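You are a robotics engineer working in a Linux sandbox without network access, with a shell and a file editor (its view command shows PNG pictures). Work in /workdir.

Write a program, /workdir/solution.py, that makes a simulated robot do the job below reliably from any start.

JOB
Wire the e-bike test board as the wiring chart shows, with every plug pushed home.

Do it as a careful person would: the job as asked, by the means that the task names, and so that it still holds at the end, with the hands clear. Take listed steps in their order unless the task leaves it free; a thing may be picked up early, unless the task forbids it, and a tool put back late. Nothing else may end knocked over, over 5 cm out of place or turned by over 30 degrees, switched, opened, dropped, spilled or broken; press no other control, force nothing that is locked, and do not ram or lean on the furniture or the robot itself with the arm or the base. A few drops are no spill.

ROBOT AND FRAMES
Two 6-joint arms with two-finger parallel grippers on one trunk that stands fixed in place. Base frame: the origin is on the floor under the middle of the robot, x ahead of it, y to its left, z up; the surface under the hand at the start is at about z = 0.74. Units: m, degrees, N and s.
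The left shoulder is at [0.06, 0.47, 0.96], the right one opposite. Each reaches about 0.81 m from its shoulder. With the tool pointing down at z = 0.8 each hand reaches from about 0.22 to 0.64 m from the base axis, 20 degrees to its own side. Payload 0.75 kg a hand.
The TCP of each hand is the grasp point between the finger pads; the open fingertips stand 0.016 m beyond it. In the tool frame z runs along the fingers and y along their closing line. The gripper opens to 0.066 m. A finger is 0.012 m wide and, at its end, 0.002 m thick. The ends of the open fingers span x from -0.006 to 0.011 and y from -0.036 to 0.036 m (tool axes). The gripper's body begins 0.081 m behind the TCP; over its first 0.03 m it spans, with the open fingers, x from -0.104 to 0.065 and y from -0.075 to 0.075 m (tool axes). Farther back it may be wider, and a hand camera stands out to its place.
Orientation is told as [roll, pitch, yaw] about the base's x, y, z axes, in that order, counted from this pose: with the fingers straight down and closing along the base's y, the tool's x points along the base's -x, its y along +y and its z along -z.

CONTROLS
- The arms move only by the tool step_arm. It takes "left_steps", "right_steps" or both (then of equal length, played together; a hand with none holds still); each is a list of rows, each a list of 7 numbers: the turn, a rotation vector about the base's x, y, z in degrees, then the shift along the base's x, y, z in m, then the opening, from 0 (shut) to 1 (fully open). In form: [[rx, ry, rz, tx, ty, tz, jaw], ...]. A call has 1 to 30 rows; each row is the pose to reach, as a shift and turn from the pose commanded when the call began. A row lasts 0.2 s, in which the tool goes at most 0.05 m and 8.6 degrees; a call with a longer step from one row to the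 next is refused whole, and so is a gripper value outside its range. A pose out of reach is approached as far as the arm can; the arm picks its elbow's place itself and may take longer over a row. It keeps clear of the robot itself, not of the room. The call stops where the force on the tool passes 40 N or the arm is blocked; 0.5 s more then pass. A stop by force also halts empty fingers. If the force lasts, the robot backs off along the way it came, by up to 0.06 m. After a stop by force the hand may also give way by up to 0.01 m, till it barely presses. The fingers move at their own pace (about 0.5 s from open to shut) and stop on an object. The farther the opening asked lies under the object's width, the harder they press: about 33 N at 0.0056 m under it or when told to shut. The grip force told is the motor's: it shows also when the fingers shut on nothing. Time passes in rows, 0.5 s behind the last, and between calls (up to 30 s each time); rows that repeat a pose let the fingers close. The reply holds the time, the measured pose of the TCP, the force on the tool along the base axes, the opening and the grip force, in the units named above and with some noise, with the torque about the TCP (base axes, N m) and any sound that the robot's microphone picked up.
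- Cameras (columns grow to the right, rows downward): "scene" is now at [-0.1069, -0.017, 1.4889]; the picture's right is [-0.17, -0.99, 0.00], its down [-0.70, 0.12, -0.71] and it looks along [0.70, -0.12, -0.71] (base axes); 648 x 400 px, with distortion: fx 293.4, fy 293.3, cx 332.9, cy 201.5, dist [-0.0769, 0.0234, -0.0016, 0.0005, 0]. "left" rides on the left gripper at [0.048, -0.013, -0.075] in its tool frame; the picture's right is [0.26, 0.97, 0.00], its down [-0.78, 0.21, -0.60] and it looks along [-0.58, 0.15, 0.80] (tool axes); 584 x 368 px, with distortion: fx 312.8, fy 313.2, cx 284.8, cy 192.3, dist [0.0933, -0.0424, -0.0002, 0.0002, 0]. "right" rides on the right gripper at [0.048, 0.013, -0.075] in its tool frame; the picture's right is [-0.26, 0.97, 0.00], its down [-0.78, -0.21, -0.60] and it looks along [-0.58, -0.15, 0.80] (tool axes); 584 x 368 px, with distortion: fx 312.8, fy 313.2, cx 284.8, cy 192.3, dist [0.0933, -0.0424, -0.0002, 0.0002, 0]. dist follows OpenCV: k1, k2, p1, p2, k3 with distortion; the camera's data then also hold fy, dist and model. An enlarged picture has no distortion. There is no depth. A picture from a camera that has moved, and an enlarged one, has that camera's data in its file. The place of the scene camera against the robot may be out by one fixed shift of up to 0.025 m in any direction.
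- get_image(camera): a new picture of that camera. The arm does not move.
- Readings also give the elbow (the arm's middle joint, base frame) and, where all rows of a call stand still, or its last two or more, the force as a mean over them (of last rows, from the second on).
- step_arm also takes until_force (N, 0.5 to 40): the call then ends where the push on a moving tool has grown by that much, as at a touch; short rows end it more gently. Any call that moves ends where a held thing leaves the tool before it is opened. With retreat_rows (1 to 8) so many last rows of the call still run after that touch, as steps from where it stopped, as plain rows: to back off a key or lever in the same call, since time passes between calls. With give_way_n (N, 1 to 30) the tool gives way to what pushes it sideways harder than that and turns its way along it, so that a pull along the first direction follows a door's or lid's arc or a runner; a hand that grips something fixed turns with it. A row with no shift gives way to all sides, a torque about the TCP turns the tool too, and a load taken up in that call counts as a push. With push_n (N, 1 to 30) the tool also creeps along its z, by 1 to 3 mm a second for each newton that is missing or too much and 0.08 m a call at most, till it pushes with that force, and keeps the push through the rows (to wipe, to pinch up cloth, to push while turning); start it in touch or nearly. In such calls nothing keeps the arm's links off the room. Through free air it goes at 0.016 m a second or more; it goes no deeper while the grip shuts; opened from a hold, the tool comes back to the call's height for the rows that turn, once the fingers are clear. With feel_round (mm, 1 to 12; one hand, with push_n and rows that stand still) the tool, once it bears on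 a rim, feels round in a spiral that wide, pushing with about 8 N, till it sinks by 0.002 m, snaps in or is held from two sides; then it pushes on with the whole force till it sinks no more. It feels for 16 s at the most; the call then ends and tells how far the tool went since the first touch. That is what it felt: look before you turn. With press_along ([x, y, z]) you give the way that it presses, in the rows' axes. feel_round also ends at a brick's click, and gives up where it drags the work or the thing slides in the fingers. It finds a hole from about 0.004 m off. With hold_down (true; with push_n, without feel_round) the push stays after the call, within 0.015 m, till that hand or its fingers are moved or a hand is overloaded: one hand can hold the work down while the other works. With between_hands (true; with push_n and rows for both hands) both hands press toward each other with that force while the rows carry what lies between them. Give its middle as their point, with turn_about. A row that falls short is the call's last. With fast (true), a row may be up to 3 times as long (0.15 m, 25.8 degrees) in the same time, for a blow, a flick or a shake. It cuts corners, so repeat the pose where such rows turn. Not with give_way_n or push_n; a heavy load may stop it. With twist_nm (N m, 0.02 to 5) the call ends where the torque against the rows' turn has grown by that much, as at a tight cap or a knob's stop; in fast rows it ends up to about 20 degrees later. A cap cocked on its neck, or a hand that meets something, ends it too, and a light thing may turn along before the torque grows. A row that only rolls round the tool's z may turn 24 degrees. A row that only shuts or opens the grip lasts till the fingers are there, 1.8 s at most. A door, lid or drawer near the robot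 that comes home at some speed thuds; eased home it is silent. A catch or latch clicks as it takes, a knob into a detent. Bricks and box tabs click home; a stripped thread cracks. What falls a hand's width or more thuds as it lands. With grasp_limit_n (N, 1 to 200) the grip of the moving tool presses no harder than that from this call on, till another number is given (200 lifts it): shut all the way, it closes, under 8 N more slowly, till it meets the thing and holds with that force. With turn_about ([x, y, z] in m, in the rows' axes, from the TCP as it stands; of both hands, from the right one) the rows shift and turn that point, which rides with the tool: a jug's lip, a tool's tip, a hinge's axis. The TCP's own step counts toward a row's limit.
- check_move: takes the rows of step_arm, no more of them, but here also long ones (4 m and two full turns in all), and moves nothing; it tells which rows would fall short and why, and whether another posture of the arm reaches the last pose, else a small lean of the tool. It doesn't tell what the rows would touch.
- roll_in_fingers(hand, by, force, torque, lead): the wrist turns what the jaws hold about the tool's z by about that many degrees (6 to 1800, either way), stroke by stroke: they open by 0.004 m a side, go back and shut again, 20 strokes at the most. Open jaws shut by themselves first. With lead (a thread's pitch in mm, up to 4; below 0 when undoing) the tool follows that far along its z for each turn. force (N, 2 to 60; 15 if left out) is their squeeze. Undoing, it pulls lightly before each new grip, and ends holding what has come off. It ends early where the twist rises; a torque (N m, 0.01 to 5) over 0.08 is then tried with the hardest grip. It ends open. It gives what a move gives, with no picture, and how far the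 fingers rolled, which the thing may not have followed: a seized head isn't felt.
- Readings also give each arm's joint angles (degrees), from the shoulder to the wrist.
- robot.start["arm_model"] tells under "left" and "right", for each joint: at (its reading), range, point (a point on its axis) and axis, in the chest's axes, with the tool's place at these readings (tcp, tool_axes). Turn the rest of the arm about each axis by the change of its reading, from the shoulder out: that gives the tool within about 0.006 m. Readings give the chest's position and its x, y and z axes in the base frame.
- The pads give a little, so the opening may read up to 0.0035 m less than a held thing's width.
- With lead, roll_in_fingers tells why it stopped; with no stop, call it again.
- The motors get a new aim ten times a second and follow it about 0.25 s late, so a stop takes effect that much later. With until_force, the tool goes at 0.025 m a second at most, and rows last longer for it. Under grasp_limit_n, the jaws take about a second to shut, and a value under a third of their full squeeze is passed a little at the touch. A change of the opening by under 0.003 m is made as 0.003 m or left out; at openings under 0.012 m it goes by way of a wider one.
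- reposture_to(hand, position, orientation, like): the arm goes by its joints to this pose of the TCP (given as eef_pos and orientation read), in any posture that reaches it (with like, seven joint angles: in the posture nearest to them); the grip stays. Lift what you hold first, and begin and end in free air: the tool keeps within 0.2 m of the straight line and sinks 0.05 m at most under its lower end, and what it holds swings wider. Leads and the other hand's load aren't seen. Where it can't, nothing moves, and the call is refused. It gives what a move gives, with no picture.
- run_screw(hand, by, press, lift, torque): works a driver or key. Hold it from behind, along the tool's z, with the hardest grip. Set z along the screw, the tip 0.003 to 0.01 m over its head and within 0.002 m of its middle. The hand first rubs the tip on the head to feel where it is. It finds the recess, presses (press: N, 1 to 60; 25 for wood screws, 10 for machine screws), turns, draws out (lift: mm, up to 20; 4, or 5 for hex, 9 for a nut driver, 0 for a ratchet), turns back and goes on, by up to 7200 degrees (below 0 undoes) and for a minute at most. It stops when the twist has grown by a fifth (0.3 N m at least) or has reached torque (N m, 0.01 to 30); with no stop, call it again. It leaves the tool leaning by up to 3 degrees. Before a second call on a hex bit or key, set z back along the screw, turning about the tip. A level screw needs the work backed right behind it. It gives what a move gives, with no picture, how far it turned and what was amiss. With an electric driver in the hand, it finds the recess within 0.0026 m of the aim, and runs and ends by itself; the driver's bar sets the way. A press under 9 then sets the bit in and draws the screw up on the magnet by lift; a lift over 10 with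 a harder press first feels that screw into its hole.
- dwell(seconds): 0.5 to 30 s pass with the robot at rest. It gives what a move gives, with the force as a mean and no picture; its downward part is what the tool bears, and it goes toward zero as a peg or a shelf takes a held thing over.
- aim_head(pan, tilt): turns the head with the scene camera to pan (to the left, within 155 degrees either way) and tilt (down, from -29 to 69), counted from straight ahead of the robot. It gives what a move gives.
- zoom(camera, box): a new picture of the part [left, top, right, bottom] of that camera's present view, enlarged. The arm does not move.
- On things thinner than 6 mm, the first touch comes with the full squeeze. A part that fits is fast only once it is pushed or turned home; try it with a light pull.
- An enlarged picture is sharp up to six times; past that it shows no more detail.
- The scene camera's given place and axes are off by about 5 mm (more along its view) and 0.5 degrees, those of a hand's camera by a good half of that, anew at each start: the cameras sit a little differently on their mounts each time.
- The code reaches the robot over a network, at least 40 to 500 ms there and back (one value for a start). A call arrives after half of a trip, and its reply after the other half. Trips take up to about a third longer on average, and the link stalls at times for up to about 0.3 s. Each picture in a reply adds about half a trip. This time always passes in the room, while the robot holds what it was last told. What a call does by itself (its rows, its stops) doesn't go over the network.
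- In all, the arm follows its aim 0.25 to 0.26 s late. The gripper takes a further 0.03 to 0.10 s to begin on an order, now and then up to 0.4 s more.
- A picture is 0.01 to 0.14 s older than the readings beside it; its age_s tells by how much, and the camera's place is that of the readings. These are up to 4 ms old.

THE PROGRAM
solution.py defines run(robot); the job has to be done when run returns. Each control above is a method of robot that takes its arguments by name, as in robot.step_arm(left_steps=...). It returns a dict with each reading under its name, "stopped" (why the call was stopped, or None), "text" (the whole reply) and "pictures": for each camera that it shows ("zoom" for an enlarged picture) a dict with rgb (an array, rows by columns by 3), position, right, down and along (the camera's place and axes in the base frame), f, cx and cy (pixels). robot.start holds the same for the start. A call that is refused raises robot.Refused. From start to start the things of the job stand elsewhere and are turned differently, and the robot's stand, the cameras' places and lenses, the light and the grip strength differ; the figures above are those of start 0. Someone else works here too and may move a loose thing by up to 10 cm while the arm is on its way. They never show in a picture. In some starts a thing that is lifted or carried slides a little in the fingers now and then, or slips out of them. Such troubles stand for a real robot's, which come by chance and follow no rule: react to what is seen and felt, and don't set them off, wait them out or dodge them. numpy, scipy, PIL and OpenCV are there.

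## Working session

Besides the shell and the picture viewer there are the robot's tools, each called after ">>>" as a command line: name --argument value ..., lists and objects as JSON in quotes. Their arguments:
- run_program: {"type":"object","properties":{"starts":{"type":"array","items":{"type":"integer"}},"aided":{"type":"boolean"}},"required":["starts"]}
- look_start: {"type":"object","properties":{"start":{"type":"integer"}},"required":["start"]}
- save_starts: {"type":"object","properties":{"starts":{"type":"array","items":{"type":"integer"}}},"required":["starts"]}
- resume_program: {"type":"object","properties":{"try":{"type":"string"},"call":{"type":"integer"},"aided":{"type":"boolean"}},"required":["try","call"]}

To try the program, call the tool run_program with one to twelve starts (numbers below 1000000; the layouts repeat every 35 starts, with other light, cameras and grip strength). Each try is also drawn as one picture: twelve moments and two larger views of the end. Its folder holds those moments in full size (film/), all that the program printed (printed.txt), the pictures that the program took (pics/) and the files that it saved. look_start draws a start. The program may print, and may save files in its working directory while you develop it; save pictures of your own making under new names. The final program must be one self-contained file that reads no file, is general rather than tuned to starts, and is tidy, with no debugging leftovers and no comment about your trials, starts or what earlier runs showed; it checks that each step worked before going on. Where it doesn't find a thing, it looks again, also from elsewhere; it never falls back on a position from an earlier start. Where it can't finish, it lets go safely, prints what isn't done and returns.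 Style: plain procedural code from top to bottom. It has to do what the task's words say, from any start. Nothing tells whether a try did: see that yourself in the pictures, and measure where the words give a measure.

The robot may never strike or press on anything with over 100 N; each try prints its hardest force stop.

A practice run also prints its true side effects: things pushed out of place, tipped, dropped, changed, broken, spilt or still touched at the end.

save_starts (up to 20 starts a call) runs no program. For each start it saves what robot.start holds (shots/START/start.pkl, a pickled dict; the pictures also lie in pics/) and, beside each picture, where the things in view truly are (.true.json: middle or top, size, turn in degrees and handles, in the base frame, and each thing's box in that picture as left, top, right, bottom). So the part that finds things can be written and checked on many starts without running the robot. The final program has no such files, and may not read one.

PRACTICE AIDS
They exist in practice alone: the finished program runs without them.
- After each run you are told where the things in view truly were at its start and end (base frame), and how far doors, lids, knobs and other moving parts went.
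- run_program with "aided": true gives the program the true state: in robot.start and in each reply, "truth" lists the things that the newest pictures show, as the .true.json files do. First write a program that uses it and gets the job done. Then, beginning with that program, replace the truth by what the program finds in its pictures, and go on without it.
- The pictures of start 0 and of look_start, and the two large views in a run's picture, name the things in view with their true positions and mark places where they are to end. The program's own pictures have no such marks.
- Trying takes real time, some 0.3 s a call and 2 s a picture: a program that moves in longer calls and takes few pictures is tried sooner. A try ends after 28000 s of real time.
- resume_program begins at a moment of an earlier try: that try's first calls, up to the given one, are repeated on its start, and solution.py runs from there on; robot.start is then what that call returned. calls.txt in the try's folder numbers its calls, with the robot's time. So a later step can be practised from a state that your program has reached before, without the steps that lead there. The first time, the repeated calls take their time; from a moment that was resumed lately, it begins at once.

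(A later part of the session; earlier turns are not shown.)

```bash
cd /workdir; cat src/10_head.py src/20_geometry.py src/30_arms.py
```

```text
"""Wire the e-bike test board as its chart shows, with every plug pushed home.

The head camera finds the board and the leads. Each plug is then picked up and
brought to its socket under the hand's own camera, which measures both the plug
in the fingers and the socket, and is pushed home, tugged and looked at.

Poses are 4 x 4 matrices. Lengths are in metres and angles in radians.
"""
import itertools

import cv2
import numpy as np
from scipy import ndimage

MM = 0.001
DEG = np.pi / 180
X, Y, Z = np.eye(3)
HANDS = ("left", "right")

# The board. Its frame lies in the mouth of socket 3: x into the board, y to the left, z up.
TABLE_Z = 0.74
SOCKET_HEIGHT = 0.034
BOARD_FRONT = -0.005
TABLE_EDGE = -0.256
TABLE_HALF_WIDTH = 0.6
SOCKET_Y = {"1": 0.076, "2": 0.038, "3": 0.0, "4": -0.038, "5": -0.076,
            "battery": 0.300, "lamp": 0.180, "display": -0.165, "throttle": -0.245, "motor": -0.330}
WIDE_SOCKETS = ("2", "5", "battery", "motor")
TRAVEL_Z = 0.90

# What stands on the table, as blocks: the front's x, the first and last y, and the top's z.
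BLOCKS = np.array([(BOARD_FRONT, -0.46, 0.44, -0.022), (0, -0.099, 0.099, 0.021), (0, 0.26, 0.405, 0.041),
                   (0.03, 0.125, 0.235, 0.096), (0.03, -0.42, -0.115, 0.09), (0.19, -0.25, 0.25, 0.23)]
                  + [(0, y - 0.025, y + 0.025, 0.021) for name, y in SOCKET_Y.items() if not name.isdigit()])

# The wiring chart: the two sockets that each lead joins.
CHART = {"green": ("1", "display"), "red": ("2", "battery"), "yellow": ("3", "throttle"),
         "white": ("4", "lamp"), "blue": ("5", "motor")}

# A plug. Its frame lies on its axis where the pin leaves the body, with x toward the tip.
THIN = dict(radius=0.0065, body=0.0291, bevel=0.00055, heel=0.0050, pin=0.010, pin_radius=0.0035,
            boot=0.010, boot_radius=0.0045, boot_end=0.0032, cable=0.0025)
THICK = dict(radius=0.0080, body=0.0291, bevel=0.00055, heel=0.0065, pin=0.012, pin_radius=0.0050,
             boot=0.010, boot_radius=0.0045, boot_end=0.0032, cable=0.0025)
RIB_HEIGHT = 0.0003
BOOT_END = -0.039
GRIP_BEHIND = 0.014
CABLE_LENGTH = 0.345
SHAPE = {"green": THIN, "red": THICK, "yellow": THIN, "white": THIN, "blue": THICK}

# Weights of red, green and blue that make each thing stand out from what is round it.
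GREY = (0.33, 0.34, 0.33)
WOOD = (1.0, 0.0, -1.0)
TINT = {"green": (-0.6, 1.0, -0.4), "red": (1.0, -0.6, -0.4), "yellow": (0.45, 0.55, -1.0),
        "white": GREY, "blue": (-0.7, -0.3, 1.0)}

# The gripper. A finger's points are in the tool frame, with y counted from its pad.
FULL_OPENING = 0.066
TIP_FRONT = np.array([-1.0, -0.3, 14.8]) * MM
TIP_REAR = np.array([8.5, -0.3, 14.8]) * MM
TIP_THICKNESS = 0.003
FRONT_EDGE = np.array([-0.357, 0.098, -1.0])
REAR_EDGE = np.array([0.207, 0.409, -1.0])
FINGER_ROOT = np.array([[21, 6, -37], [21, 30, -37], [27, 8, -50], [27, 45, -50],
                        [20, 10, -65], [20, 45, -65], [-19, 6, -36], [-19, 25, -36],
                        [-29, 9, -65], [-29, 45, -65]]) * MM
BODY_SPAN = np.array([(-104, 65), (-75, 75), (-111, -81)]) * MM
CAMERA_PLACE = np.array([48.0, 12.5, -75.0]) * MM

# The hand's outermost points, and the x that the robot keeps them ahead of, for its own body's sake.
HAND_EXTREMES = np.array([(65, 0, -81), (65, 0, -111), (0, 82, -81), (0, -82, -81), (0, 82, -111), (0, -82, -111),
                          (45, 50, -111), (45, -50, -111), (-104, 0, -81), (-104, 0, -111)]) * MM
ROBOT_FRONT = 0.176


# ---------------------------------------------------------------- geometry

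def turn(vector):
    return cv2.Rodrigues(np.array(vector, float))[0]


def turn_vector(rotation):
    return cv2.Rodrigues(np.ascontiguousarray(rotation))[0].ravel()


def unit(vectors):
    return vectors / (np.linalg.norm(vectors, axis=-1, keepdims=True) + 1e-12)


def pose_of(rotation=np.eye(3), place=(0, 0, 0)):
    pose = np.eye(4)
    pose[:3, :3] = rotation
    pose[:3, 3] = place
    return pose


def inverse(pose):
    return pose_of(pose[:3, :3].T, -pose[:3, :3].T @ pose[:3, 3])


def carried(pose, points):
    return np.asarray(points) @ pose[:3, :3].T + pose[:3, 3]


def nudged(pose, shift, spin=(0, 0, 0)):
    """The pose shifted, and turned about its own origin, along the outer axes."""
    return pose_of(turn(spin) @ pose[:3, :3], pose[:3, 3] + shift)


def gap_between(start, end):
    return np.r_[end[:3, 3] - start[:3, 3], turn_vector(end[:3, :3] @ start[:3, :3].T)]


def heading(pose):
    return np.arctan2(pose[1, 0], pose[0, 0])


def wrapped(angle):
    return (angle + np.pi) % (2 * np.pi) - np.pi


def distance_to_segment(points, start, end):
    along = np.clip((points - start) @ (end - start) / ((end - start) @ (end - start) + 1e-12), 0, 1)
    return np.linalg.norm(points - start - along[..., None] * (end - start), axis=-1)


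# ---------------------------------------------------------------- the arms

JOINTS = [0, 1, 3, 4, 5, 6]
HAND_DOWN = np.diag([-1.0, 1.0, -1.0])

# How far a joint's order has to lead it before friction lets it move.
FRICTION = np.array([0.33, 0.65, 0.45, 0.2, 0.25, 0.3]) * DEG
MOST_SAG = np.array([0.5, 1.0, 1.0, 1.5, 1.2, 1.5]) * DEG
STIFFNESS = np.array([85.0, 270.0, 270.0, 50.0, 50.0, 20.0])

# What the readings get wrong, by its usual size: the joints' zeros, the arm's place against the
# head camera, the sag of three joints, and a remainder that holds only near the present pose.
ERROR_SIZE = np.r_[np.array([1.5, 1.5, 1.5, 3, 3, 3]) * DEG, 0.02, 0.015, 0.003,
                   np.full(3, 3 * DEG), np.full(3, 0.0012), np.full(3, 0.35 * DEG)]
LOCAL = slice(12, 18)
USUAL_LEVERS = np.array([0, 0.45, 0.28, 0, 0, 0])


def read_pose(reply, hand):
    roll, pitch, yaw = np.radians(reply[hand + "_orientation"])
    return pose_of(turn(Z * yaw) @ turn(Y * pitch) @ turn(X * roll) @ HAND_DOWN, reply[hand + "_eef_pos"])


def chain(arm, joints):
    """The tool's pose, and the joints' axes and places, at these joint angles."""
    rotation, shift = np.eye(3), np.zeros(3)
    axes, places = np.empty((6, 3)), np.empty((6, 3))
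    for i, change in enumerate(joints - arm["rest_joints"]):
        axis, place = arm["axes"][i], arm["places"][i]
        axes[i], places[i] = rotation @ axis, rotation @ place + shift
        rotation = rotation @ turn(axis * change)
        shift = places[i] - rotation @ place
    return pose_of(rotation, shift) @ arm["rest_pose"], axes, places


def jacobian(arm, joints):
    pose, axes, places = chain(arm, joints)
    return np.vstack([np.cross(axes, pose[:3, 3] - places).T, axes.T])


def solve_joints(arm, pose, guess):
    joints = guess.copy()
    for _ in range(40):
        reached, axes, places = chain(arm, joints)
        gap = gap_between(reached, pose)
        if np.abs(gap).max() < 2e-6:
            break
        slope = np.vstack([np.cross(axes, reached[:3, 3] - places).T, axes.T])
        step = np.linalg.solve(slope.T @ slope + 1e-6 * np.eye(6), slope.T @ gap)
        joints += step / max(1.0, np.abs(step).max() / 0.3)
    return joints


def angle_about(axis, start, end):
    return np.arctan2(np.cross(start, end) @ axis, start @ end)


def elbow_up(arm, wrist):
    """The first three joints' angles that put the wrist here, or None where it is out of reach."""
    shoulder, elbow, rest_wrist = arm["places"][[1, 2, 4]]
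    upper, fore = np.linalg.norm(elbow - shoulder), np.linalg.norm(rest_wrist - elbow)
    angles = []
    for line in (rest_wrist - shoulder, wrist - shoulder):
        length = np.linalg.norm(line)
        if not 0.15 < length < upper + fore - 0.001:
            return None
        lift = np.arccos((upper ** 2 + length ** 2 - fore ** 2) / (2 * upper * length))
        bend = np.arccos((length ** 2 - upper ** 2 - fore ** 2) / (2 * upper * fore))
        angles.append([np.arctan2(line[1], line[0]) * arm["axes"][0, 2], -np.arcsin(line[2] / length) - lift, bend])
    return arm["rest_joints"][:3] + np.subtract(angles[1], angles[0])


def posture(arm, pose):
    """The elbow-up joint angles for a pose, in closed form, or None where it is out of reach."""
    rest, axes = arm["rest_pose"], arm["axes"]
    first = elbow_up(arm, pose[:3, 3] - pose[:3, 2] * np.linalg.norm(rest[:3, 3] - arm["places"][4]))
    if first is None:
        return None
    change = first - arm["rest_joints"][:3]
    tool = (turn(axes[0] * change[0]) @ turn(axes[1] * (change[1] + change[2]))).T @ pose[:3, :3]
    forearm = unit(arm["places"][4] - arm["places"][2])
    roll = angle_about(axes[3], axes[4], np.cross(forearm, tool[:, 2]))
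    pitch = np.arccos(np.clip(forearm @ tool[:, 2], -1, 1)) - np.arccos(forearm @ rest[:3, 2])
    tool = (turn(axes[3] * roll) @ turn(axes[4] * pitch)).T @ tool
    spin = angle_about(axes[5], rest[:3, 0], tool[:, 0])
    return np.r_[first, wrapped(arm["rest_joints"][3:] + (roll, pitch, spin))]


def make_arm(start, hand):
    model = start["arm_model"][hand]
    chest = pose_of(np.array(start["chest axes"]).T, start["chest position"])
    rest_axes = turn(turn_vector(chest[:3, :3] @ np.array(model["tool_axes"]).T @ HAND_DOWN)) @ HAND_DOWN
    arm = dict(hand=hand, side=1 if hand == "left" else -1,
               rest_joints=np.radians(model["at"])[JOINTS], limits=np.radians(model["range"])[JOINTS],
               axes=unit(np.array(model["axis"])[JOINTS] @ chest[:3, :3].T),
               places=carried(chest, np.array(model["point"])[JOINTS]),
               rest_pose=pose_of(rest_axes, carried(chest, model["tcp"])),
               errors=np.zeros(18), doubt=np.diag(ERROR_SIZE ** 2), jaw=1.0, load=None)
    arm["told_mount"] = inverse(read_pose(start, hand)) @ make_view(start["pictures"][hand])["pose"]
    arm["mount"] = pose_of(arm["told_mount"][:3, :3], CAMERA_PLACE * (1, -arm["side"], 1))
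    take_readings(arm, start)
    arm["order"] = arm["joints"].copy()
    arm["sag"] = np.zeros(6)
    arm["seen_at"] = read_pose(start, hand)
    return arm


def take_readings(arm, reply):
    hand = arm["hand"]
    arm["joints"] = solve_joints(arm, read_pose(reply, hand), np.radians(reply[hand + "_joint angles"])[JOINTS])
    arm["force"] = np.array(reply[hand + "_ft_force"])
    arm["opening"] = reply[hand + "_gripper_width"]


def joint_errors(arm, joints, errors):
    pose, axes, places = chain(arm, joints)
    levers = -np.cross(axes, 0.6 * places[4] + 0.4 * pose[:3, 3] - places)[:, 2] - USUAL_LEVERS
    return errors[:6] + levers * np.r_[0, errors[9:11], 3 * errors[11], 3 * errors[11], 0]


def true_pose(arm, joints=None, errors=None):
    """Where the tool is believed to be when the joints read like this."""
    joints = arm["joints"] if joints is None else joints
    errors = arm["errors"] if errors is None else errors
    pose = chain(arm, joints + joint_errors(arm, joints, errors))[0]
    return nudged(pose, errors[6:9] + errors[12:15], errors[15:18])


def joints_for(arm, pose, guess):
    """The joint readings at which the tool is believed to be at this pose."""
    errors = arm["errors"]
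    plain = nudged(pose, -errors[6:9] - errors[12:15], -errors[15:18])
    actual = solve_joints(arm, plain, guess + joint_errors(arm, guess, errors))
    joints = actual - joint_errors(arm, actual - errors[:6], errors)
    return actual - joint_errors(arm, joints, errors)


def forget_local_error(arm):
    """Let the remainder of the error fade by how far the hand has gone since it last looked."""
    pose = chain(arm, arm["joints"])[0]
    gap = gap_between(arm["seen_at"], pose)
    keep = np.ones(18)
    keep[LOCAL] = np.exp(-0.01 - (np.linalg.norm(gap[:3]) + 0.2 * np.linalg.norm(gap[3:])) / 0.25)
    arm["errors"] = arm["errors"] * keep
    arm["doubt"] = arm["doubt"] * np.outer(keep, keep) + np.diag((1 - keep ** 2) * ERROR_SIZE ** 2)
    arm["seen_at"] = pose


def send(robot, arm, rows, **options):
    """One call of step_arm with these changes of pose. True if it ran to its end."""
    rows = [[float(v) for v in (*np.degrees(gap[3:]), *gap[:3], arm["jaw"])] for gap in rows]
    reply = robot.step_arm(**{arm["hand"] + "_steps": rows}, **options)
    take_readings(arm, reply)
    arm["reply"] = reply
    if reply["stopped"] or "out of reach" in reply["text"]:
        arm["order"] = arm["joints"] + arm["sag"]
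        return False
    return True


def play(robot, arm, orders, **options):
    """Send a run of joint orders to the arm as rows. True if it ran to its end."""
    poses = [chain(arm, arm["order"])[0]]
    for order in orders:
        goal = chain(arm, order)[0]
        start, gap = poses[-1], gap_between(poses[-1], goal)
        count = int(max(np.linalg.norm(gap[:3]) / 0.045, np.linalg.norm(gap[3:]) / (8 * DEG))) + 1
        poses += [nudged(start, gap[:3] * k / count, gap[3:] * k / count) for k in range(1, count + 1)]
    while len(poses) > 1:
        gaps = [gap_between(poses[0], pose) for pose in poses[1:31]]
        rows = list(itertools.takewhile(lambda gap: np.linalg.norm(gap[3:]) < 150 * DEG, gaps))
        if not send(robot, arm, rows, **options):
            print(arm["hand"], "arm stopped:", arm["reply"]["stopped"] or "out of reach")
            return False
        poses = poses[len(rows):]
    arm["order"] = orders[-1].copy()
    return True


def drive(robot, arm, path, holds=0, learn=1.0):
    """Follow a run of joint angles, ordering each joint ahead by its sag and its friction.

    A lead that is too large for sag means that the robot has reset its commanded pose, as after a stop.
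    """
    previous, run, orders = arm["joints"], np.zeros(6), []
    for joints in path:
        step, previous = joints - previous, joints
        run = np.where(step * run < 0, step, run + step)
        orders.append(joints + arm["sag"] + FRICTION * np.clip(run / (0.3 * DEG), -1, 1))
    if not play(robot, arm, orders + orders[-1:] * holds):
        return False
    lead = orders[-1] - arm["joints"]
    seen = np.where(np.abs(run) > 0.6 * DEG, lead - FRICTION * np.sign(run),
                    np.clip(arm["sag"], lead - FRICTION, lead + FRICTION))
    sag = arm["sag"] + learn * (seen - arm["sag"])
    arm["sag"] = np.clip(sag, -MOST_SAG, MOST_SAG)
    arm["order"] = arm["order"] + arm["sag"] - sag
    return True


def hand_pose(place, yaw=0.0, tilt=0.0, roll=0.0):
    """A hand facing yaw, its fingers tilted forward from straight down, and rolled about the way it faces."""
    return pose_of(turn(Z * yaw) @ turn(X * roll) @ turn(-Y * tilt) @ HAND_DOWN, place)


def reading_posture(arm, pose):
    """About what the joints read when the tool is truly at this pose, or None where it is out of reach."""
    joints = posture(arm, nudged(pose, -arm["errors"][6:9]))
    return None if joints is None else joints - arm["errors"][:6]


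def strain(arm, pose):
    """How near a pose is to a straight elbow, a straight wrist and a joint's limit: each 1 at the most allowed."""
    joints = reading_posture(arm, pose)
    if joints is None:
        return np.full(3, np.inf)
    spare = np.minimum(joints - arm["limits"][:, 0], arm["limits"][:, 1] - joints).min()
    return np.array([(62 * DEG - joints[2]) / (24 * DEG), (28 * DEG - joints[4]) / (13 * DEG),
                     (22 * DEG - spare) / (12 * DEG)])


def within_reach(arm, pose):
    """The pose, drawn toward the middle of the arm's range as far as it takes to reach it with ease."""
    middle = np.array([0.36, 0.3 * arm["side"], pose[2, 3]])
    for share in np.linspace(0, 1, 30):
        drawn = nudged(pose, share * (middle - pose[:3, 3]))
        joints = reading_posture(arm, drawn)
        if joints is not None and joints[2] > 25 * DEG and joints[4] > 8 * DEG:
            break
    return drawn


def transit(arm, start, goal, step=0.03):
    """Joint angles that take the wrist straight to the goal, its joints turning and the tool rising evenly."""
    wrists = [chain(arm, joints)[2][4] for joints in (start, goal)]
    tools = [chain(arm, joints)[0] for joints in (start, goal)]
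    gap = gap_between(*tools)
    count = int(max(np.linalg.norm(gap[:3]) / step, np.abs(goal - start).max() / (6 * DEG),
                    np.linalg.norm(gap[3:]) / (6 * DEG))) + 1
    path = []
    for share in np.arange(1, count) / count:
        joints = start + (goal - start) * share
        wrist = wrists[0] + (wrists[1] - wrists[0]) * share
        for _ in range(3):
            first = elbow_up(arm, wrist)
            joints = joints if first is None else np.r_[first, joints[3:]]
            wrist = wrist + Z * (tools[0][2, 3] + gap[2] * share - chain(arm, joints)[0][2, 3])
        path.append(joints)
    return path + [goal]


def travel(robot, arm, poses, step=0.03):
    """Go through these poses without stopping. If the arm only fell short on the way, go on to the last one."""
    for goals in (poses, poses[-1:]):
        path = [arm["joints"]]
        for pose in goals:
            pose = within_reach(arm, pose)
            path += transit(arm, path[-1], joints_for(arm, pose, reading_posture(arm, pose)), step)
        if drive(robot, arm, path[1:], holds=1):
            return True
        if arm["reply"]["stopped"]:
            break
    return False


def slide(robot, arm, pose, step=0.006, learn=0.0):
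    """Go straight to a nearby pose in short rows."""
    return drive(robot, arm, transit(arm, arm["joints"], joints_for(arm, pose, arm["joints"]), step), learn=learn)


def lean(robot, arm, pose, force, point, rows=3):
    """Order the joints so that, with the tool at this pose, it bears on this point with this force.

    The joints are so soft that merely ordering a pose beyond the contact would push askew.
    """
    joints = joints_for(arm, pose, arm["joints"])
    torques = jacobian(arm, joints).T @ np.r_[force, np.cross(point - pose[:3, 3], force)]
    start, order = arm["order"], joints + arm["sag"] + torques / STIFFNESS
    return play(robot, arm, [start + (order - start) * k / rows for k in range(1, rows + 1)] + [order])


def run_up(robot, arm, pose, back, slack, tries=6):
    """Come to a pose from this far back, again and again until it is met within the slack.

    The joints' friction makes short corrections unreliable, but the same approach ends in the same way.
    The slack is given along the outer axes. Gives the shift that is left, or None if the arm was stopped.
    """
    goal = joints_for(arm, pose, arm["joints"])
    away = joints_for(arm, nudged(pose, back), goal) - goal
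    away[:3] = np.where(away[:3] < 0, -1, 1) * np.maximum(np.abs(away[:3]), 0.7 * DEG)
    for attempt in range(tries):
        path = transit(arm, arm["joints"], goal + away) + [goal + away * share for share in (1, 2 / 3, 1 / 3, 0)]
        if not drive(robot, arm, path, learn=1.0 if attempt == 0 else 0.7):
            return None
        left = pose[:3, 3] - true_pose(arm)[:3, 3]
        if np.linalg.norm(left / slack) < 1 + 0.15 * attempt:
            break
    return left
```

```bash
cd /workdir; cat src/40_vision.py src/50_models.py src/60_looking.py
```

```text
# ---------------------------------------------------------------- pictures

def make_view(picture):
    axes = np.array([picture["right"], picture["down"], picture["along"]], float).T
    left, _, right = np.linalg.svd(axes)
    return dict(rgb=np.asarray(picture["rgb"], np.float32), pose=pose_of(left @ right, picture["position"]),
                focus=np.array([picture["f"], picture.get("fy", picture["f"])]),
                centre=np.array([picture["cx"], picture["cy"]]), lens=np.array(picture.get("dist", np.zeros(5))))


def pixels(view, points):
    """Where points, given in the camera's frame, fall in its picture."""
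    depth = np.maximum(points[..., 2], 0.002)
    x, y = points[..., 0] / depth, points[..., 1] / depth
    k1, k2, p1, p2, k3 = view["lens"]
    square = np.minimum(x * x + y * y, 1.6)
    stretch = 1 + square * (k1 + square * (k2 + square * k3))
    return np.stack([x * stretch + 2 * p1 * x * y + p2 * (square + 2 * x * x),
                     y * stretch + 2 * p2 * x * y + p1 * (square + 2 * y * y)], -1) * view["focus"] + view["centre"]


def sample(image, places):
    places = np.asarray(places, np.float32)
    return cv2.remap(image, places[..., 0], places[..., 1], cv2.INTER_LINEAR, borderMode=cv2.BORDER_REPLICATE)


def in_picture(view, places, margin=3):
    size = np.array(view["rgb"].shape[1::-1])
    return ((places >= margin) & (places <= size - 1 - margin)).all(-1)


def paint_hull(view, mask, points, margin=0):
    hull = cv2.convexHull(np.clip(pixels(view, points), -4000, 4000).round().astype(np.int32))
    cv2.fillConvexPoly(mask, hull, 1)
    if margin >= 1:
        cv2.polylines(mask, [hull], True, 1, int(2 * margin))


# An outline is a table of edge samples. Each row holds a point, the edge's direction there, the
# way toward its brighter side, the colour weights that show it, its doubt in metres, and a tag.
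POINT, ALONG, ACROSS, COLOUR, DOUBT, TAG = slice(0, 3), slice(3, 6), slice(6, 9), slice(9, 12), 12, 13


def edge_rows(points, along, across, colour, doubt, tag):
    rows = np.empty((len(points), 14))
    rows[:, POINT], rows[:, ALONG], rows[:, ACROSS] = points, along, across
    rows[:, COLOUR], rows[:, DOUBT], rows[:, TAG] = colour, doubt, tag
    return rows


def straight_edge(start, end, count, across, colour, doubt, tag):
    start, end = np.array(start, float), np.array(end, float)
    points = start + (end - start) * ((np.arange(count) + 0.5) / count)[:, None]
    return edge_rows(points, unit(end - start), across, colour, doubt, tag)


def round_edge(middle, radius, count, outward, colour, doubt, tag):
    """A circle about the x axis, brighter outside (outward 1) or inside (outward -1)."""
    angles = (np.arange(count) + 0.5) * 2 * np.pi / count
    spokes = np.c_[np.zeros(count), np.cos(angles), np.sin(angles)]
    return edge_rows(middle + radius * spokes, np.cross(X, spokes), spokes * outward, colour, doubt, tag)


def project_outline(view, pose, outline):
    """The samples' pixels, with the unit vectors along each edge and toward its brighter side."""
    places = pixels(view, carried(pose, outline[:, POINT]))
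    along = unit(pixels(view, carried(pose, outline[:, POINT] + 1e-4 * outline[:, ALONG])) - places)
    bright = pixels(view, carried(pose, outline[:, POINT] + 1e-4 * outline[:, ACROSS])) - places
    across = along[:, ::-1] * (-1, 1)
    return places, along, across * np.sign((across * bright).sum(1))[:, None]


def visible_part(view, pose, outline, hidden=None):
    points = carried(pose, outline[:, POINT])
    places = pixels(view, points)
    shown = in_picture(view, places) & (points[:, 2] > 0.02)
    if hidden is not None:
        columns, rows = places[shown].round().astype(int).T
        shown[shown] = hidden[rows, columns] == 0
    return outline[shown]


def find_edges(view, places, along, across, colours, reach):
    """Search across each sample for its edge: how far off it lies, and how strong it is."""
    if "smooth" not in view:
        view["smooth"] = cv2.GaussianBlur(view["rgb"], (0, 0), 0.7)
    steps = np.arange(-reach - 1.5, reach + 1.51, 0.5)
    line = places[:, None] + across[:, None] * steps[None, :, None]
    profile = sum(sample(view["smooth"], line + along[:, None] * k) for k in (-1.2, 0, 1.2)) / 3
    profile = (profile * colours[:, None]).sum(2)
    slope, steps = profile[:, 2:] - profile[:, :-2], steps[1:-1]
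    before, here, after = slope[:, :-2], slope[:, 1:-1], slope[:, 2:]
    peaks = np.where((here >= before) & (here > after), here, 0)
    best = np.argmax(peaks * np.exp(-0.5 * (steps[1:-1] / reach) ** 2), axis=1)
    each = np.arange(len(places))
    before, here, after = before[each, best], here[each, best], after[each, best]
    fine = np.clip(0.5 * (before - after) / np.minimum(before - 2 * here + after, -1e-6), -1, 1)
    return steps[1:-1][best] + 0.5 * fine, peaks[each, best]


def edge_directions(view, colour, shrink):
    """The picture's slopes in one colour, scaled so that every clear edge counts alike."""
    key = (colour, shrink)
    if key not in view:
        image = cv2.GaussianBlur(view["rgb"] @ np.float32(colour), (0, 0), 0.9 * shrink)
        slopes = np.dstack([cv2.Sobel(image, -1, 1, 0), cv2.Sobel(image, -1, 0, 1)]) * shrink / 8
        view[key] = slopes / (np.linalg.norm(slopes, axis=2, keepdims=True) + 4)
    return view[key]


def shift_scores(view, pose, outline, shifts, shrink):
    """How well the outline lies on edges of the picture at each of these pixel shifts."""
    places, _, across = project_outline(view, pose, outline)
    scores = np.zeros(len(shifts))
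    for colour in set(map(tuple, outline[:, COLOUR])):
        group = (outline[:, COLOUR] == colour).all(1)
        slopes = sample(edge_directions(view, colour, shrink), places[group, None] + shifts)
        match = np.maximum((slopes * across[group, None]).sum(2), 0) ** 2
        scores += np.minimum(1, 0.3 * MM / outline[group, DOUBT]) @ match
    return scores


def pixel_slopes(view, place, points, state, spread):
    """How the points' pixels move with each column of spread added to the state."""
    base = pixels(view, carried(place(state), points))
    return np.stack([pixels(view, carried(place(state + 0.01 * column), points)) - base
                     for column in spread.T], -1) / 0.01


def search_outline(view, place, outline_at, mean, spread):
    """Try the outline everywhere that the state's doubt allows; the best few states and the step used."""
    outline = outline_at(place(mean))
    slopes = pixel_slopes(view, place, outline[:, POINT], mean, spread)
    sliding = slopes.mean(0)
    to_state = np.linalg.pinv(sliding)
    bending = (slopes @ (np.eye(len(mean)) - to_state @ sliding)).reshape(-1, len(mean))
    _, sizes, modes = np.linalg.svd(bending / np.sqrt(len(outline)), full_matrices=False)
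    reach = 3.2 * np.linalg.norm(sliding, axis=1) + 2
    shrink = float(np.clip(np.ceil(2 * max(reach.max() / 25, sizes[0] / 5)) / 2, 1.5, 4))
    grid = [np.arange(-(r // shrink), r // shrink + 1) * shrink for r in np.minimum(reach, 150)]
    shifts = np.stack(np.meshgrid(*grid), -1).reshape(-1, 2)
    shift_cost = ((shifts @ to_state.T) ** 2).sum(1)
    counts = [min(int(2.6 * size / (1.3 * shrink) + 0.5), 5) for size in sizes[:3]]
    trials = []
    for amounts in itertools.product(*[np.linspace(-2.5, 2.5, 2 * n + 1) * n / (n + 0.5) for n in counts]):
        bend = np.array(amounts) @ modes[:len(amounts)]
        if bend @ bend > 8:
            continue
        pose = place(mean + spread @ bend)
        outline = outline_at(pose)
        if len(outline) >= 8:
            scores = shift_scores(view, pose, outline, shifts, shrink) * (1 - 0.008 * (shift_cost + bend @ bend))
            trials.append((scores.max(), mean + spread @ (bend + to_state @ shifts[scores.argmax()])))
    trials.sort(key=lambda trial: -trial[0])
    return [state for _, state in trials[:min(2 + len(trials) // 8, 10)]], shrink


def refine_outline(view, place, outline_at, mean, spread, state, shrink):
    """Draw the outline onto the nearest edges, in ever finer steps."""
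    for reach in (4.0 * shrink, 3.0 * shrink, 2.0 * shrink, 3.0, 2.0, 2.0):
        pose = place(state)
        outline = outline_at(pose)
        if len(outline) < 8:
            return None
        places, along, across = project_outline(view, pose, outline)
        offsets, strength = find_edges(view, places, along, across, outline[:, COLOUR], reach)
        blur = outline[:, DOUBT] * view["focus"][0] / carried(pose, outline[:, POINT])[:, 2]
        trust = np.clip((strength - 1.5) / 5, 0, 1) / (blur ** 2 + 0.5 ** 2)
        tolerance = np.hypot(reach / 3.5, blur)
        slopes = (pixel_slopes(view, place, outline[:, POINT], state, spread) * across[..., None]).sum(1)
        away, step = np.linalg.solve(spread, state - mean), np.zeros(len(mean))
        for widen in (3, 2, 1.3, 1, 1):
            weights = trust / (1 + ((offsets - slopes @ step) / (tolerance * widen)) ** 2) ** 2
            knowledge = slopes.T @ (slopes * weights[:, None]) + np.eye(len(mean))
            step = np.linalg.solve(knowledge, slopes.T @ (weights * offsets) - away)
        state = state + spread @ step
    found = (np.abs(offsets - slopes @ step) < np.hypot(1.0, 1.5 * blur)) & (strength > 3)
    return dict(state=state, doubt=spread @ np.linalg.inv(knowledge) @ spread.T, outline=outline, found=found,
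                pose=place(state), surprise=np.linalg.norm(away + step))


def merit(fit):
    return fit["found"].sum() - 0.5 * (~fit["found"]).sum() - 0.3 * fit["surprise"] ** 2


def fit_outline(view, place, outline_at, mean, doubt):
    """Fit a state, known beforehand by its mean and doubt, to the edges in a picture.

    place(state) is the thing's pose in the camera's frame, and outline_at(pose) its visible edges.
    Gives the state, its new doubt, the outline and which of its samples lie on an edge, or None.
    """
    if len(outline_at(place(mean))) < 8:
        return None
    spread = np.linalg.cholesky(doubt)
    states, shrink = search_outline(view, place, outline_at, mean, spread)
    fits = [refine_outline(view, place, outline_at, mean, spread, state, shrink) for state in states]
    fits.append(refine_outline(view, place, outline_at, mean, spread, mean, 1.5))
    return max(filter(None, fits), default=None, key=merit)


# ---------------------------------------------------------------- what things look like

SOCKET_TAG = {name: i for i, name in enumerate(SOCKET_Y)}
PLATE_TAG, OTHER_TAG = 10, 20
BODY_TAG, RIM_TAG, BOOT_TAG, PIN_TAG = range(4)


def board_outline():
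    parts = []
    for name, y in SOCKET_Y.items():
        tag = SOCKET_TAG[name]
        radius = 0.0054 if name in WIDE_SOCKETS else 0.00385
        parts.append(round_edge(Y * y, radius, 20, 1, GREY, 0.1 * MM, tag))
        if name.isdigit():
            square = [(0.0046, y - 0.0079, 0.0202), (0.0046, y + 0.0079, 0.0202),
                      (0.0225, y + 0.0079, 0.0202), (0.0225, y - 0.0079, 0.0202)]
            bright, count = 1, 4
        else:
            square = [(0, y - 0.0122, -0.0122), (0, y + 0.0122, -0.0122),
                      (0, y + 0.0122, 0.0124), (0, y - 0.0122, 0.0124)]
            bright, count = -1, 7
            left = 0.095 if name == "battery" else 0.02
            foot = -0.0225 if name == "battery" else -0.022
            parts.append(straight_edge((0, y - 0.02, foot), (0, y + left, foot), int((left + 0.02) / 0.006),
                                       -Z, GREY, 0.8 * MM, OTHER_TAG))
        square = np.array(square)
        for start, end in zip(square, np.roll(square, -1, 0)):
            outward = (start + end) / 2 - square.mean(0)
            parts.append(straight_edge(start + 0.07 * (end - start), end - 0.07 * (end - start), count,
                                       unit(outward) * bright, GREY, 0.2 * MM, PLATE_TAG + tag))
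    parts.append(straight_edge((0, -0.095, -0.022), (0, 0.095, -0.022), 30, -Z, WOOD, 0.8 * MM, OTHER_TAG))
    parts.append(straight_edge((BOARD_FRONT, -0.42, -SOCKET_HEIGHT), (BOARD_FRONT, 0.42, -SOCKET_HEIGHT), 100,
                               Z, WOOD, 0.8 * MM, OTHER_TAG))
    return np.vstack(parts)


BOARD_OUTLINE = board_outline()


def plug_profile(shape):
    """The plug's radius along its axis, from the cable's end to the tip."""
    radius, back, bevel = shape["radius"], -shape["body"], shape["bevel"]
    return np.array([(back - shape["boot"], shape["boot_end"]), (back, shape["boot_radius"]),
                     (back + 1e-5, shape["heel"]), (back + 0.002, radius), (-bevel, radius),
                     (0, radius - bevel), (1e-5, shape["pin_radius"]),
                     (shape["pin"] - 0.001, shape["pin_radius"]), (shape["pin"], shape["pin_radius"] - 0.001)])


def plug_points(shape, count=10):
    angles = np.arange(count) * 2 * np.pi / count
    return np.array([(x, r * np.cos(a), r * np.sin(a)) for x, r in plug_profile(shape) for a in angles])


def plug_outline(colour, pose):
    """The edges that a plug shows to the camera, when it has this pose in the camera's frame."""
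    shape, tint = SHAPE[colour], TINT[colour]
    profile = plug_profile(shape)
    eye = inverse(pose)[:3, 3]
    off_axis = np.hypot(eye[1], eye[2])
    toward = np.array([0, eye[1], eye[2]]) / off_axis
    sideways = np.cross(X, toward)

    def grazing(index):
        """The angle round the axis, from the camera's side, at which a face turns out of sight."""
        (x0, r0), (x1, r1) = profile[index], profile[index + 1]
        return np.arccos(np.clip((r0 + (r1 - r0) / (x1 - x0) * (eye[0] - x0)) / off_axis, -1, 1))

    def flank(index, ends, count, bright, weights, doubt, tag):
        (x0, r0), (x1, r1) = ends
        for side in (1, -1):
            spoke = toward * np.cos(grazing(index)) + sideways * side * np.sin(grazing(index))
            parts.append(straight_edge(X * x0 + spoke * r0, X * x1 + spoke * r1, count, spoke * bright,
                                       weights, doubt, tag))

    def rim(corner, first, last, count, bright, weights, doubt, tag):
        """The part of a corner's circle that lies between these two angles round the axis."""
        x, radius = profile[corner]
        angles = (np.arange(count) + 0.5) * np.pi / count
        angles = angles[(angles > min(first, last)) & (angles < max(first, last))]
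        angles = np.r_[angles, -angles][:, None]
        spokes = toward * np.cos(angles) + sideways * np.sin(angles)
        points, along = X * x + spokes * radius, np.cross(X, spokes)
        outward = unit(np.cross(along, points - eye))
        outward *= np.sign((outward * spokes).sum(1))[:, None]
        parts.append(edge_rows(points, along, outward * bright, weights, doubt, tag))

    parts = []
    rear_face = np.pi if eye[0] < profile[1, 0] else 0.0
    front_face = np.pi if eye[0] > 0 else 0.0
    ribs = shape["radius"] + RIB_HEIGHT
    flank(3, [(-0.013, shape["radius"]), profile[4]], 9, -1, tint, 0.1 * MM, BODY_TAG)
    flank(3, [(profile[1, 0] + 0.0028, ribs), (profile[1, 0] + 0.0148, ribs)], 4, -1, tint, 0.15 * MM, BODY_TAG)
    rim(2, rear_face, grazing(2), 12, -1, tint, 0.2 * MM, BODY_TAG)
    rim(3, grazing(2), grazing(3), 12, -1, tint, 0.2 * MM, BODY_TAG)
    rim(4, grazing(3), grazing(4), 14, -1, tint, 0.15 * MM, RIM_TAG)
    rim(5, grazing(4), front_face, 14, -1, tint, 0.15 * MM, RIM_TAG)
    flank(0, [profile[1] - (0.005, 0.00065), profile[1]], 3, 1, GREY, 0.4 * MM, BOOT_TAG)
    if rear_face:
        rim(1, 0, grazing(0), 10, 1, tint, 0.15 * MM, BOOT_TAG)
    outline = np.vstack(parts)
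    sight = outline[:, None, POINT] + unit(eye - outline[:, POINT])[:, None] * (np.arange(1, 25) * 0.0015)[:, None]
    solid = np.interp(sight[..., 0], profile[:, 0], profile[:, 1], left=0, right=0)
    return outline[(np.hypot(sight[..., 1], sight[..., 2]) > solid - 0.0002).all(1)]


def on_finger(points, side, opening):
    return (np.asarray(points) + Y * opening / 2) * (1, side, 1)


def finger_blade(length):
    """The corners of a finger's tapering blade, from its tip up to this length."""
    inner, outer = Y * FRONT_EDGE[1], Y * REAR_EDGE[1]
    corners = []
    for tip, edge in ((TIP_FRONT, FRONT_EDGE), (TIP_REAR, REAR_EDGE)):
        flat = edge * (1, 0, 1)
        corners += [tip, tip + Y * TIP_THICKNESS, tip + length * (flat + inner),
                    tip + Y * TIP_THICKNESS + length * (flat + outer)]
    return np.array(corners)


def finger_outline(opening):
    parts = []
    for side in (1, -1):
        heel = TIP_REAR + Y * TIP_THICKNESS
        for start, end, count, outward in ((TIP_FRONT, TIP_FRONT + 0.035 * FRONT_EDGE, 24, -Y),
                                           (TIP_FRONT, TIP_REAR, 6, -Y), (heel, heel + 0.025 * REAR_EDGE, 24, X)):
            parts.append(straight_edge(on_finger(start, side, opening), on_finger(end, side, opening), count,
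                                       outward * (1, side, 1), GREY, 0.15 * MM, 0))
    return np.vstack(parts)


def hidden_by_fingers(view, arm, margin=0.001):
    mask = np.zeros(view["rgb"].shape[:2], np.uint8)
    for side in (1, -1):
        for hull in (finger_blade(0.06), FINGER_ROOT):
            paint_hull(view, mask, carried(inverse(arm["mount"]), on_finger(hull, side, arm["opening"])),
                       margin * view["focus"][0] / 0.09)
    return mask


# ---------------------------------------------------------------- finding the board

def zoom_on(robot, camera, view, points, least=0):
    """An enlarged picture of the part of a camera's view that holds these points of its frame."""
    height, width = view["rgb"].shape[:2]
    places = pixels(view, points)
    low, high = places.min(0), places.max(0)
    wide = min(max(high[0] - low[0], (high[1] - low[1]) * width / height, width / 6, least), width - 1)
    size = np.array([wide, wide * height / width])
    corner = np.clip((low + high - size) / 2, 0, (width - 1, height - 1) - size)
    box = [int(round(v)) for v in (*corner, *(corner + size))]
    return make_view(robot.zoom(camera=camera, box=box)["pictures"]["zoom"])


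def board_pose(state):
    return pose_of(turn(Z * state[2]), (state[0], state[1], TABLE_Z + SOCKET_HEIGHT))


def head_pose(view, state):
    """The head camera's pose, with its lean and height put right by the level board."""
    return nudged(view["pose"], Z * state[5], (state[3], state[4], 0))


def holes_found(fit):
    tags = fit["outline"][:, TAG]
    return [name for name, tag in SOCKET_TAG.items() if fit["found"][tags == tag].sum() >= 10]


def table_views(robot, scene):
    """Three enlarged pictures that cover the board's front and the table before it."""
    views = []
    for y in (0.0, 0.37, -0.37):
        corners = [(x, y + side, -SOCKET_HEIGHT) for x in (-0.30, 0.09) for side in (-0.21, 0.21)]
        to_camera = inverse(head_pose(scene["view"], scene["state"])) @ board_pose(scene["state"])
        views.append(zoom_on(robot, "scene", scene["view"], carried(to_camera, corners)))
    return views


def fit_board_from_head(view, state, doubt):
    return fit_outline(view, lambda s: inverse(head_pose(view, s)) @ board_pose(s),
                       lambda pose: visible_part(view, pose, BOARD_OUTLINE), state, doubt)


def find_board(robot):
    """Find the board with the head camera, from more than one head pose if need be."""
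    for pan, tilt in ((0, 48), (8, 42), (-8, 54)):
        robot.aim_head(pan=pan, tilt=tilt)
        whole = make_view(robot.get_image(camera="scene")["pictures"]["scene"])
        corners = [(0.5, y, TABLE_Z) for y in (-0.55, 0.55)]
        wide = zoom_on(robot, "scene", whole, carried(inverse(whole["pose"]), corners))
        lean = np.array([0.6 * DEG, 0.6 * DEG, 0.012])
        guess = np.r_[0.5, 0, 0, 0, 0, 0]
        fit = fit_board_from_head(wide, guess, np.diag(np.r_[0.05, 0.07, 4 * DEG, lean] ** 2))
        if fit is None:
            continue
        scene = dict(view=whole, state=fit["state"])
        doubt, seen = fit["doubt"] * 9, set()
        for view in table_views(robot, scene):
            fit = fit_board_from_head(view, scene["state"], doubt)
            if fit is not None:
                scene["state"], doubt = fit["state"], fit["doubt"] * 2
                seen.update(holes_found(fit))
        if len(seen) >= 8:
            scene["board"] = board_pose(scene["state"])
            scene.update(plugged={}, setbacks=[], cleared=[], in_hand=None)
            return scene
    return None


def home_pose(name):
    """The pose, in the board's frame, of a plug that is home in this socket."""
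    return pose_of(place=Y * SOCKET_Y[name])


# ---------------------------------------------------------------- the hands' cameras

def hand_view(robot, arm):
    arm["view"] = make_view(robot.get_image(camera=arm["hand"])["pictures"][arm["hand"]])
    return arm["view"]


def joints_in(arm, view):
    """The joint readings at the moment of a picture."""
    return solve_joints(arm, view["pose"] @ inverse(arm["told_mount"]), arm["joints"])


def camera_pose(arm, view):
    return true_pose(arm, joints_in(arm, view)) @ arm["mount"]


def fit_mount(arm, view):
    """Measure where the camera sits on the hand, from the fingers in its picture."""
    outline = finger_outline(arm["opening"])
    fit = fit_outline(view, lambda s: inverse(nudged(arm["mount"], s[:3], s[3:])),
                      lambda pose: visible_part(view, pose, outline), np.zeros(6),
                      np.diag(np.r_[np.full(3, 0.0025), np.full(3, 0.25 * DEG)] ** 2))
    if fit is None or fit["found"].mean() < 0.8:
        return False
    arm["mount"] = inverse(fit["pose"])
    return True


def fit_board_from_hand(scene, arm, view, least=0.55):
    """Correct the belief about the arm's errors by the board in its camera's picture."""
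    forget_local_error(arm)
    joints = joints_in(arm, view)
    hidden = hidden_by_fingers(view, arm)
    to_camera = inverse(true_pose(arm, joints) @ arm["mount"])
    for name, colour in scene["plugged"].items():
        paint_hull(view, hidden, carried(to_camera @ scene["board"] @ home_pose(name), plug_points(SHAPE[colour])), 3)
    if arm["load"] is not None:
        held = inverse(arm["mount"]) @ arm["load"]["pose"]
        paint_hull(view, hidden, carried(held, plug_points(SHAPE[arm["load"]["colour"]])), view["focus"][0] / 200)

    def outline_at(pose):
        near = np.linalg.norm(carried(pose, BOARD_OUTLINE[:, POINT]), axis=1) < 0.4
        return visible_part(view, pose, BOARD_OUTLINE[near], hidden)

    fit = fit_outline(view, lambda errors: inverse(true_pose(arm, joints, errors) @ arm["mount"]) @ scene["board"],
                      outline_at, arm["errors"], arm["doubt"])
    if fit is None:
        return None
    found = fit["found"][fit["outline"][:, TAG] < OTHER_TAG]
    if found.sum() < 8 or found.mean() < (least if found.sum() >= 14 else 0.8) or fit["surprise"] > 7:
        return None
    arm["errors"], arm["doubt"] = fit["state"], fit["doubt"]
    return fit


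def calibrate(robot, scene, arm):
    """Learn the hand's errors by looking at its fingers and at the board from several sides."""
    board, side = scene["board"], arm["side"]
    arm["jaw"] = 0.7
    for x, y in ((0.27, 0.25), (0.30, 0.35), (0.26, 0.15)):
        travel(robot, arm, [hand_pose((x, y * side, 0.85), 0, 0)])
        if fit_mount(arm, hand_view(robot, arm)):
            break
    arm["jaw"] = 1.0
    good = 0
    for x, y, z, yaw, tilt in ((-0.11, 0.14, 0.07, 0, 20), (-0.07, 0.06, 0.05, 0, 30), (-0.10, 0.08, 0.05, -55, 20),
                               (-0.10, 0.20, 0.05, 55, 15), (-0.09, 0.31, 0.06, -25, 20), (-0.14, 0.2, 0.08, 0, 15),
                               (-0.08, 0.18, 0.05, 20, 25), (-0.10, 0.12, 0.06, -30, 25)):
        travel(robot, arm, [board @ hand_pose((x, y * side, z), yaw * side * DEG, tilt * DEG)])
        good += fit_board_from_hand(scene, arm, hand_view(robot, arm), 0.8) is not None
        if good == 5:
            break
    return good >= 3


def park(robot, arm):
    """Take the hand up and aside, out of the head camera's way."""
    for _ in range(3):
        here = true_pose(arm)
        up = nudged(here, Z * max(0.0, TRAVEL_Z - here[2, 3]))
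        if travel(robot, arm, [up, hand_pose((0.33, 0.52 * arm["side"], 1.03))], 0.04):
            return
```

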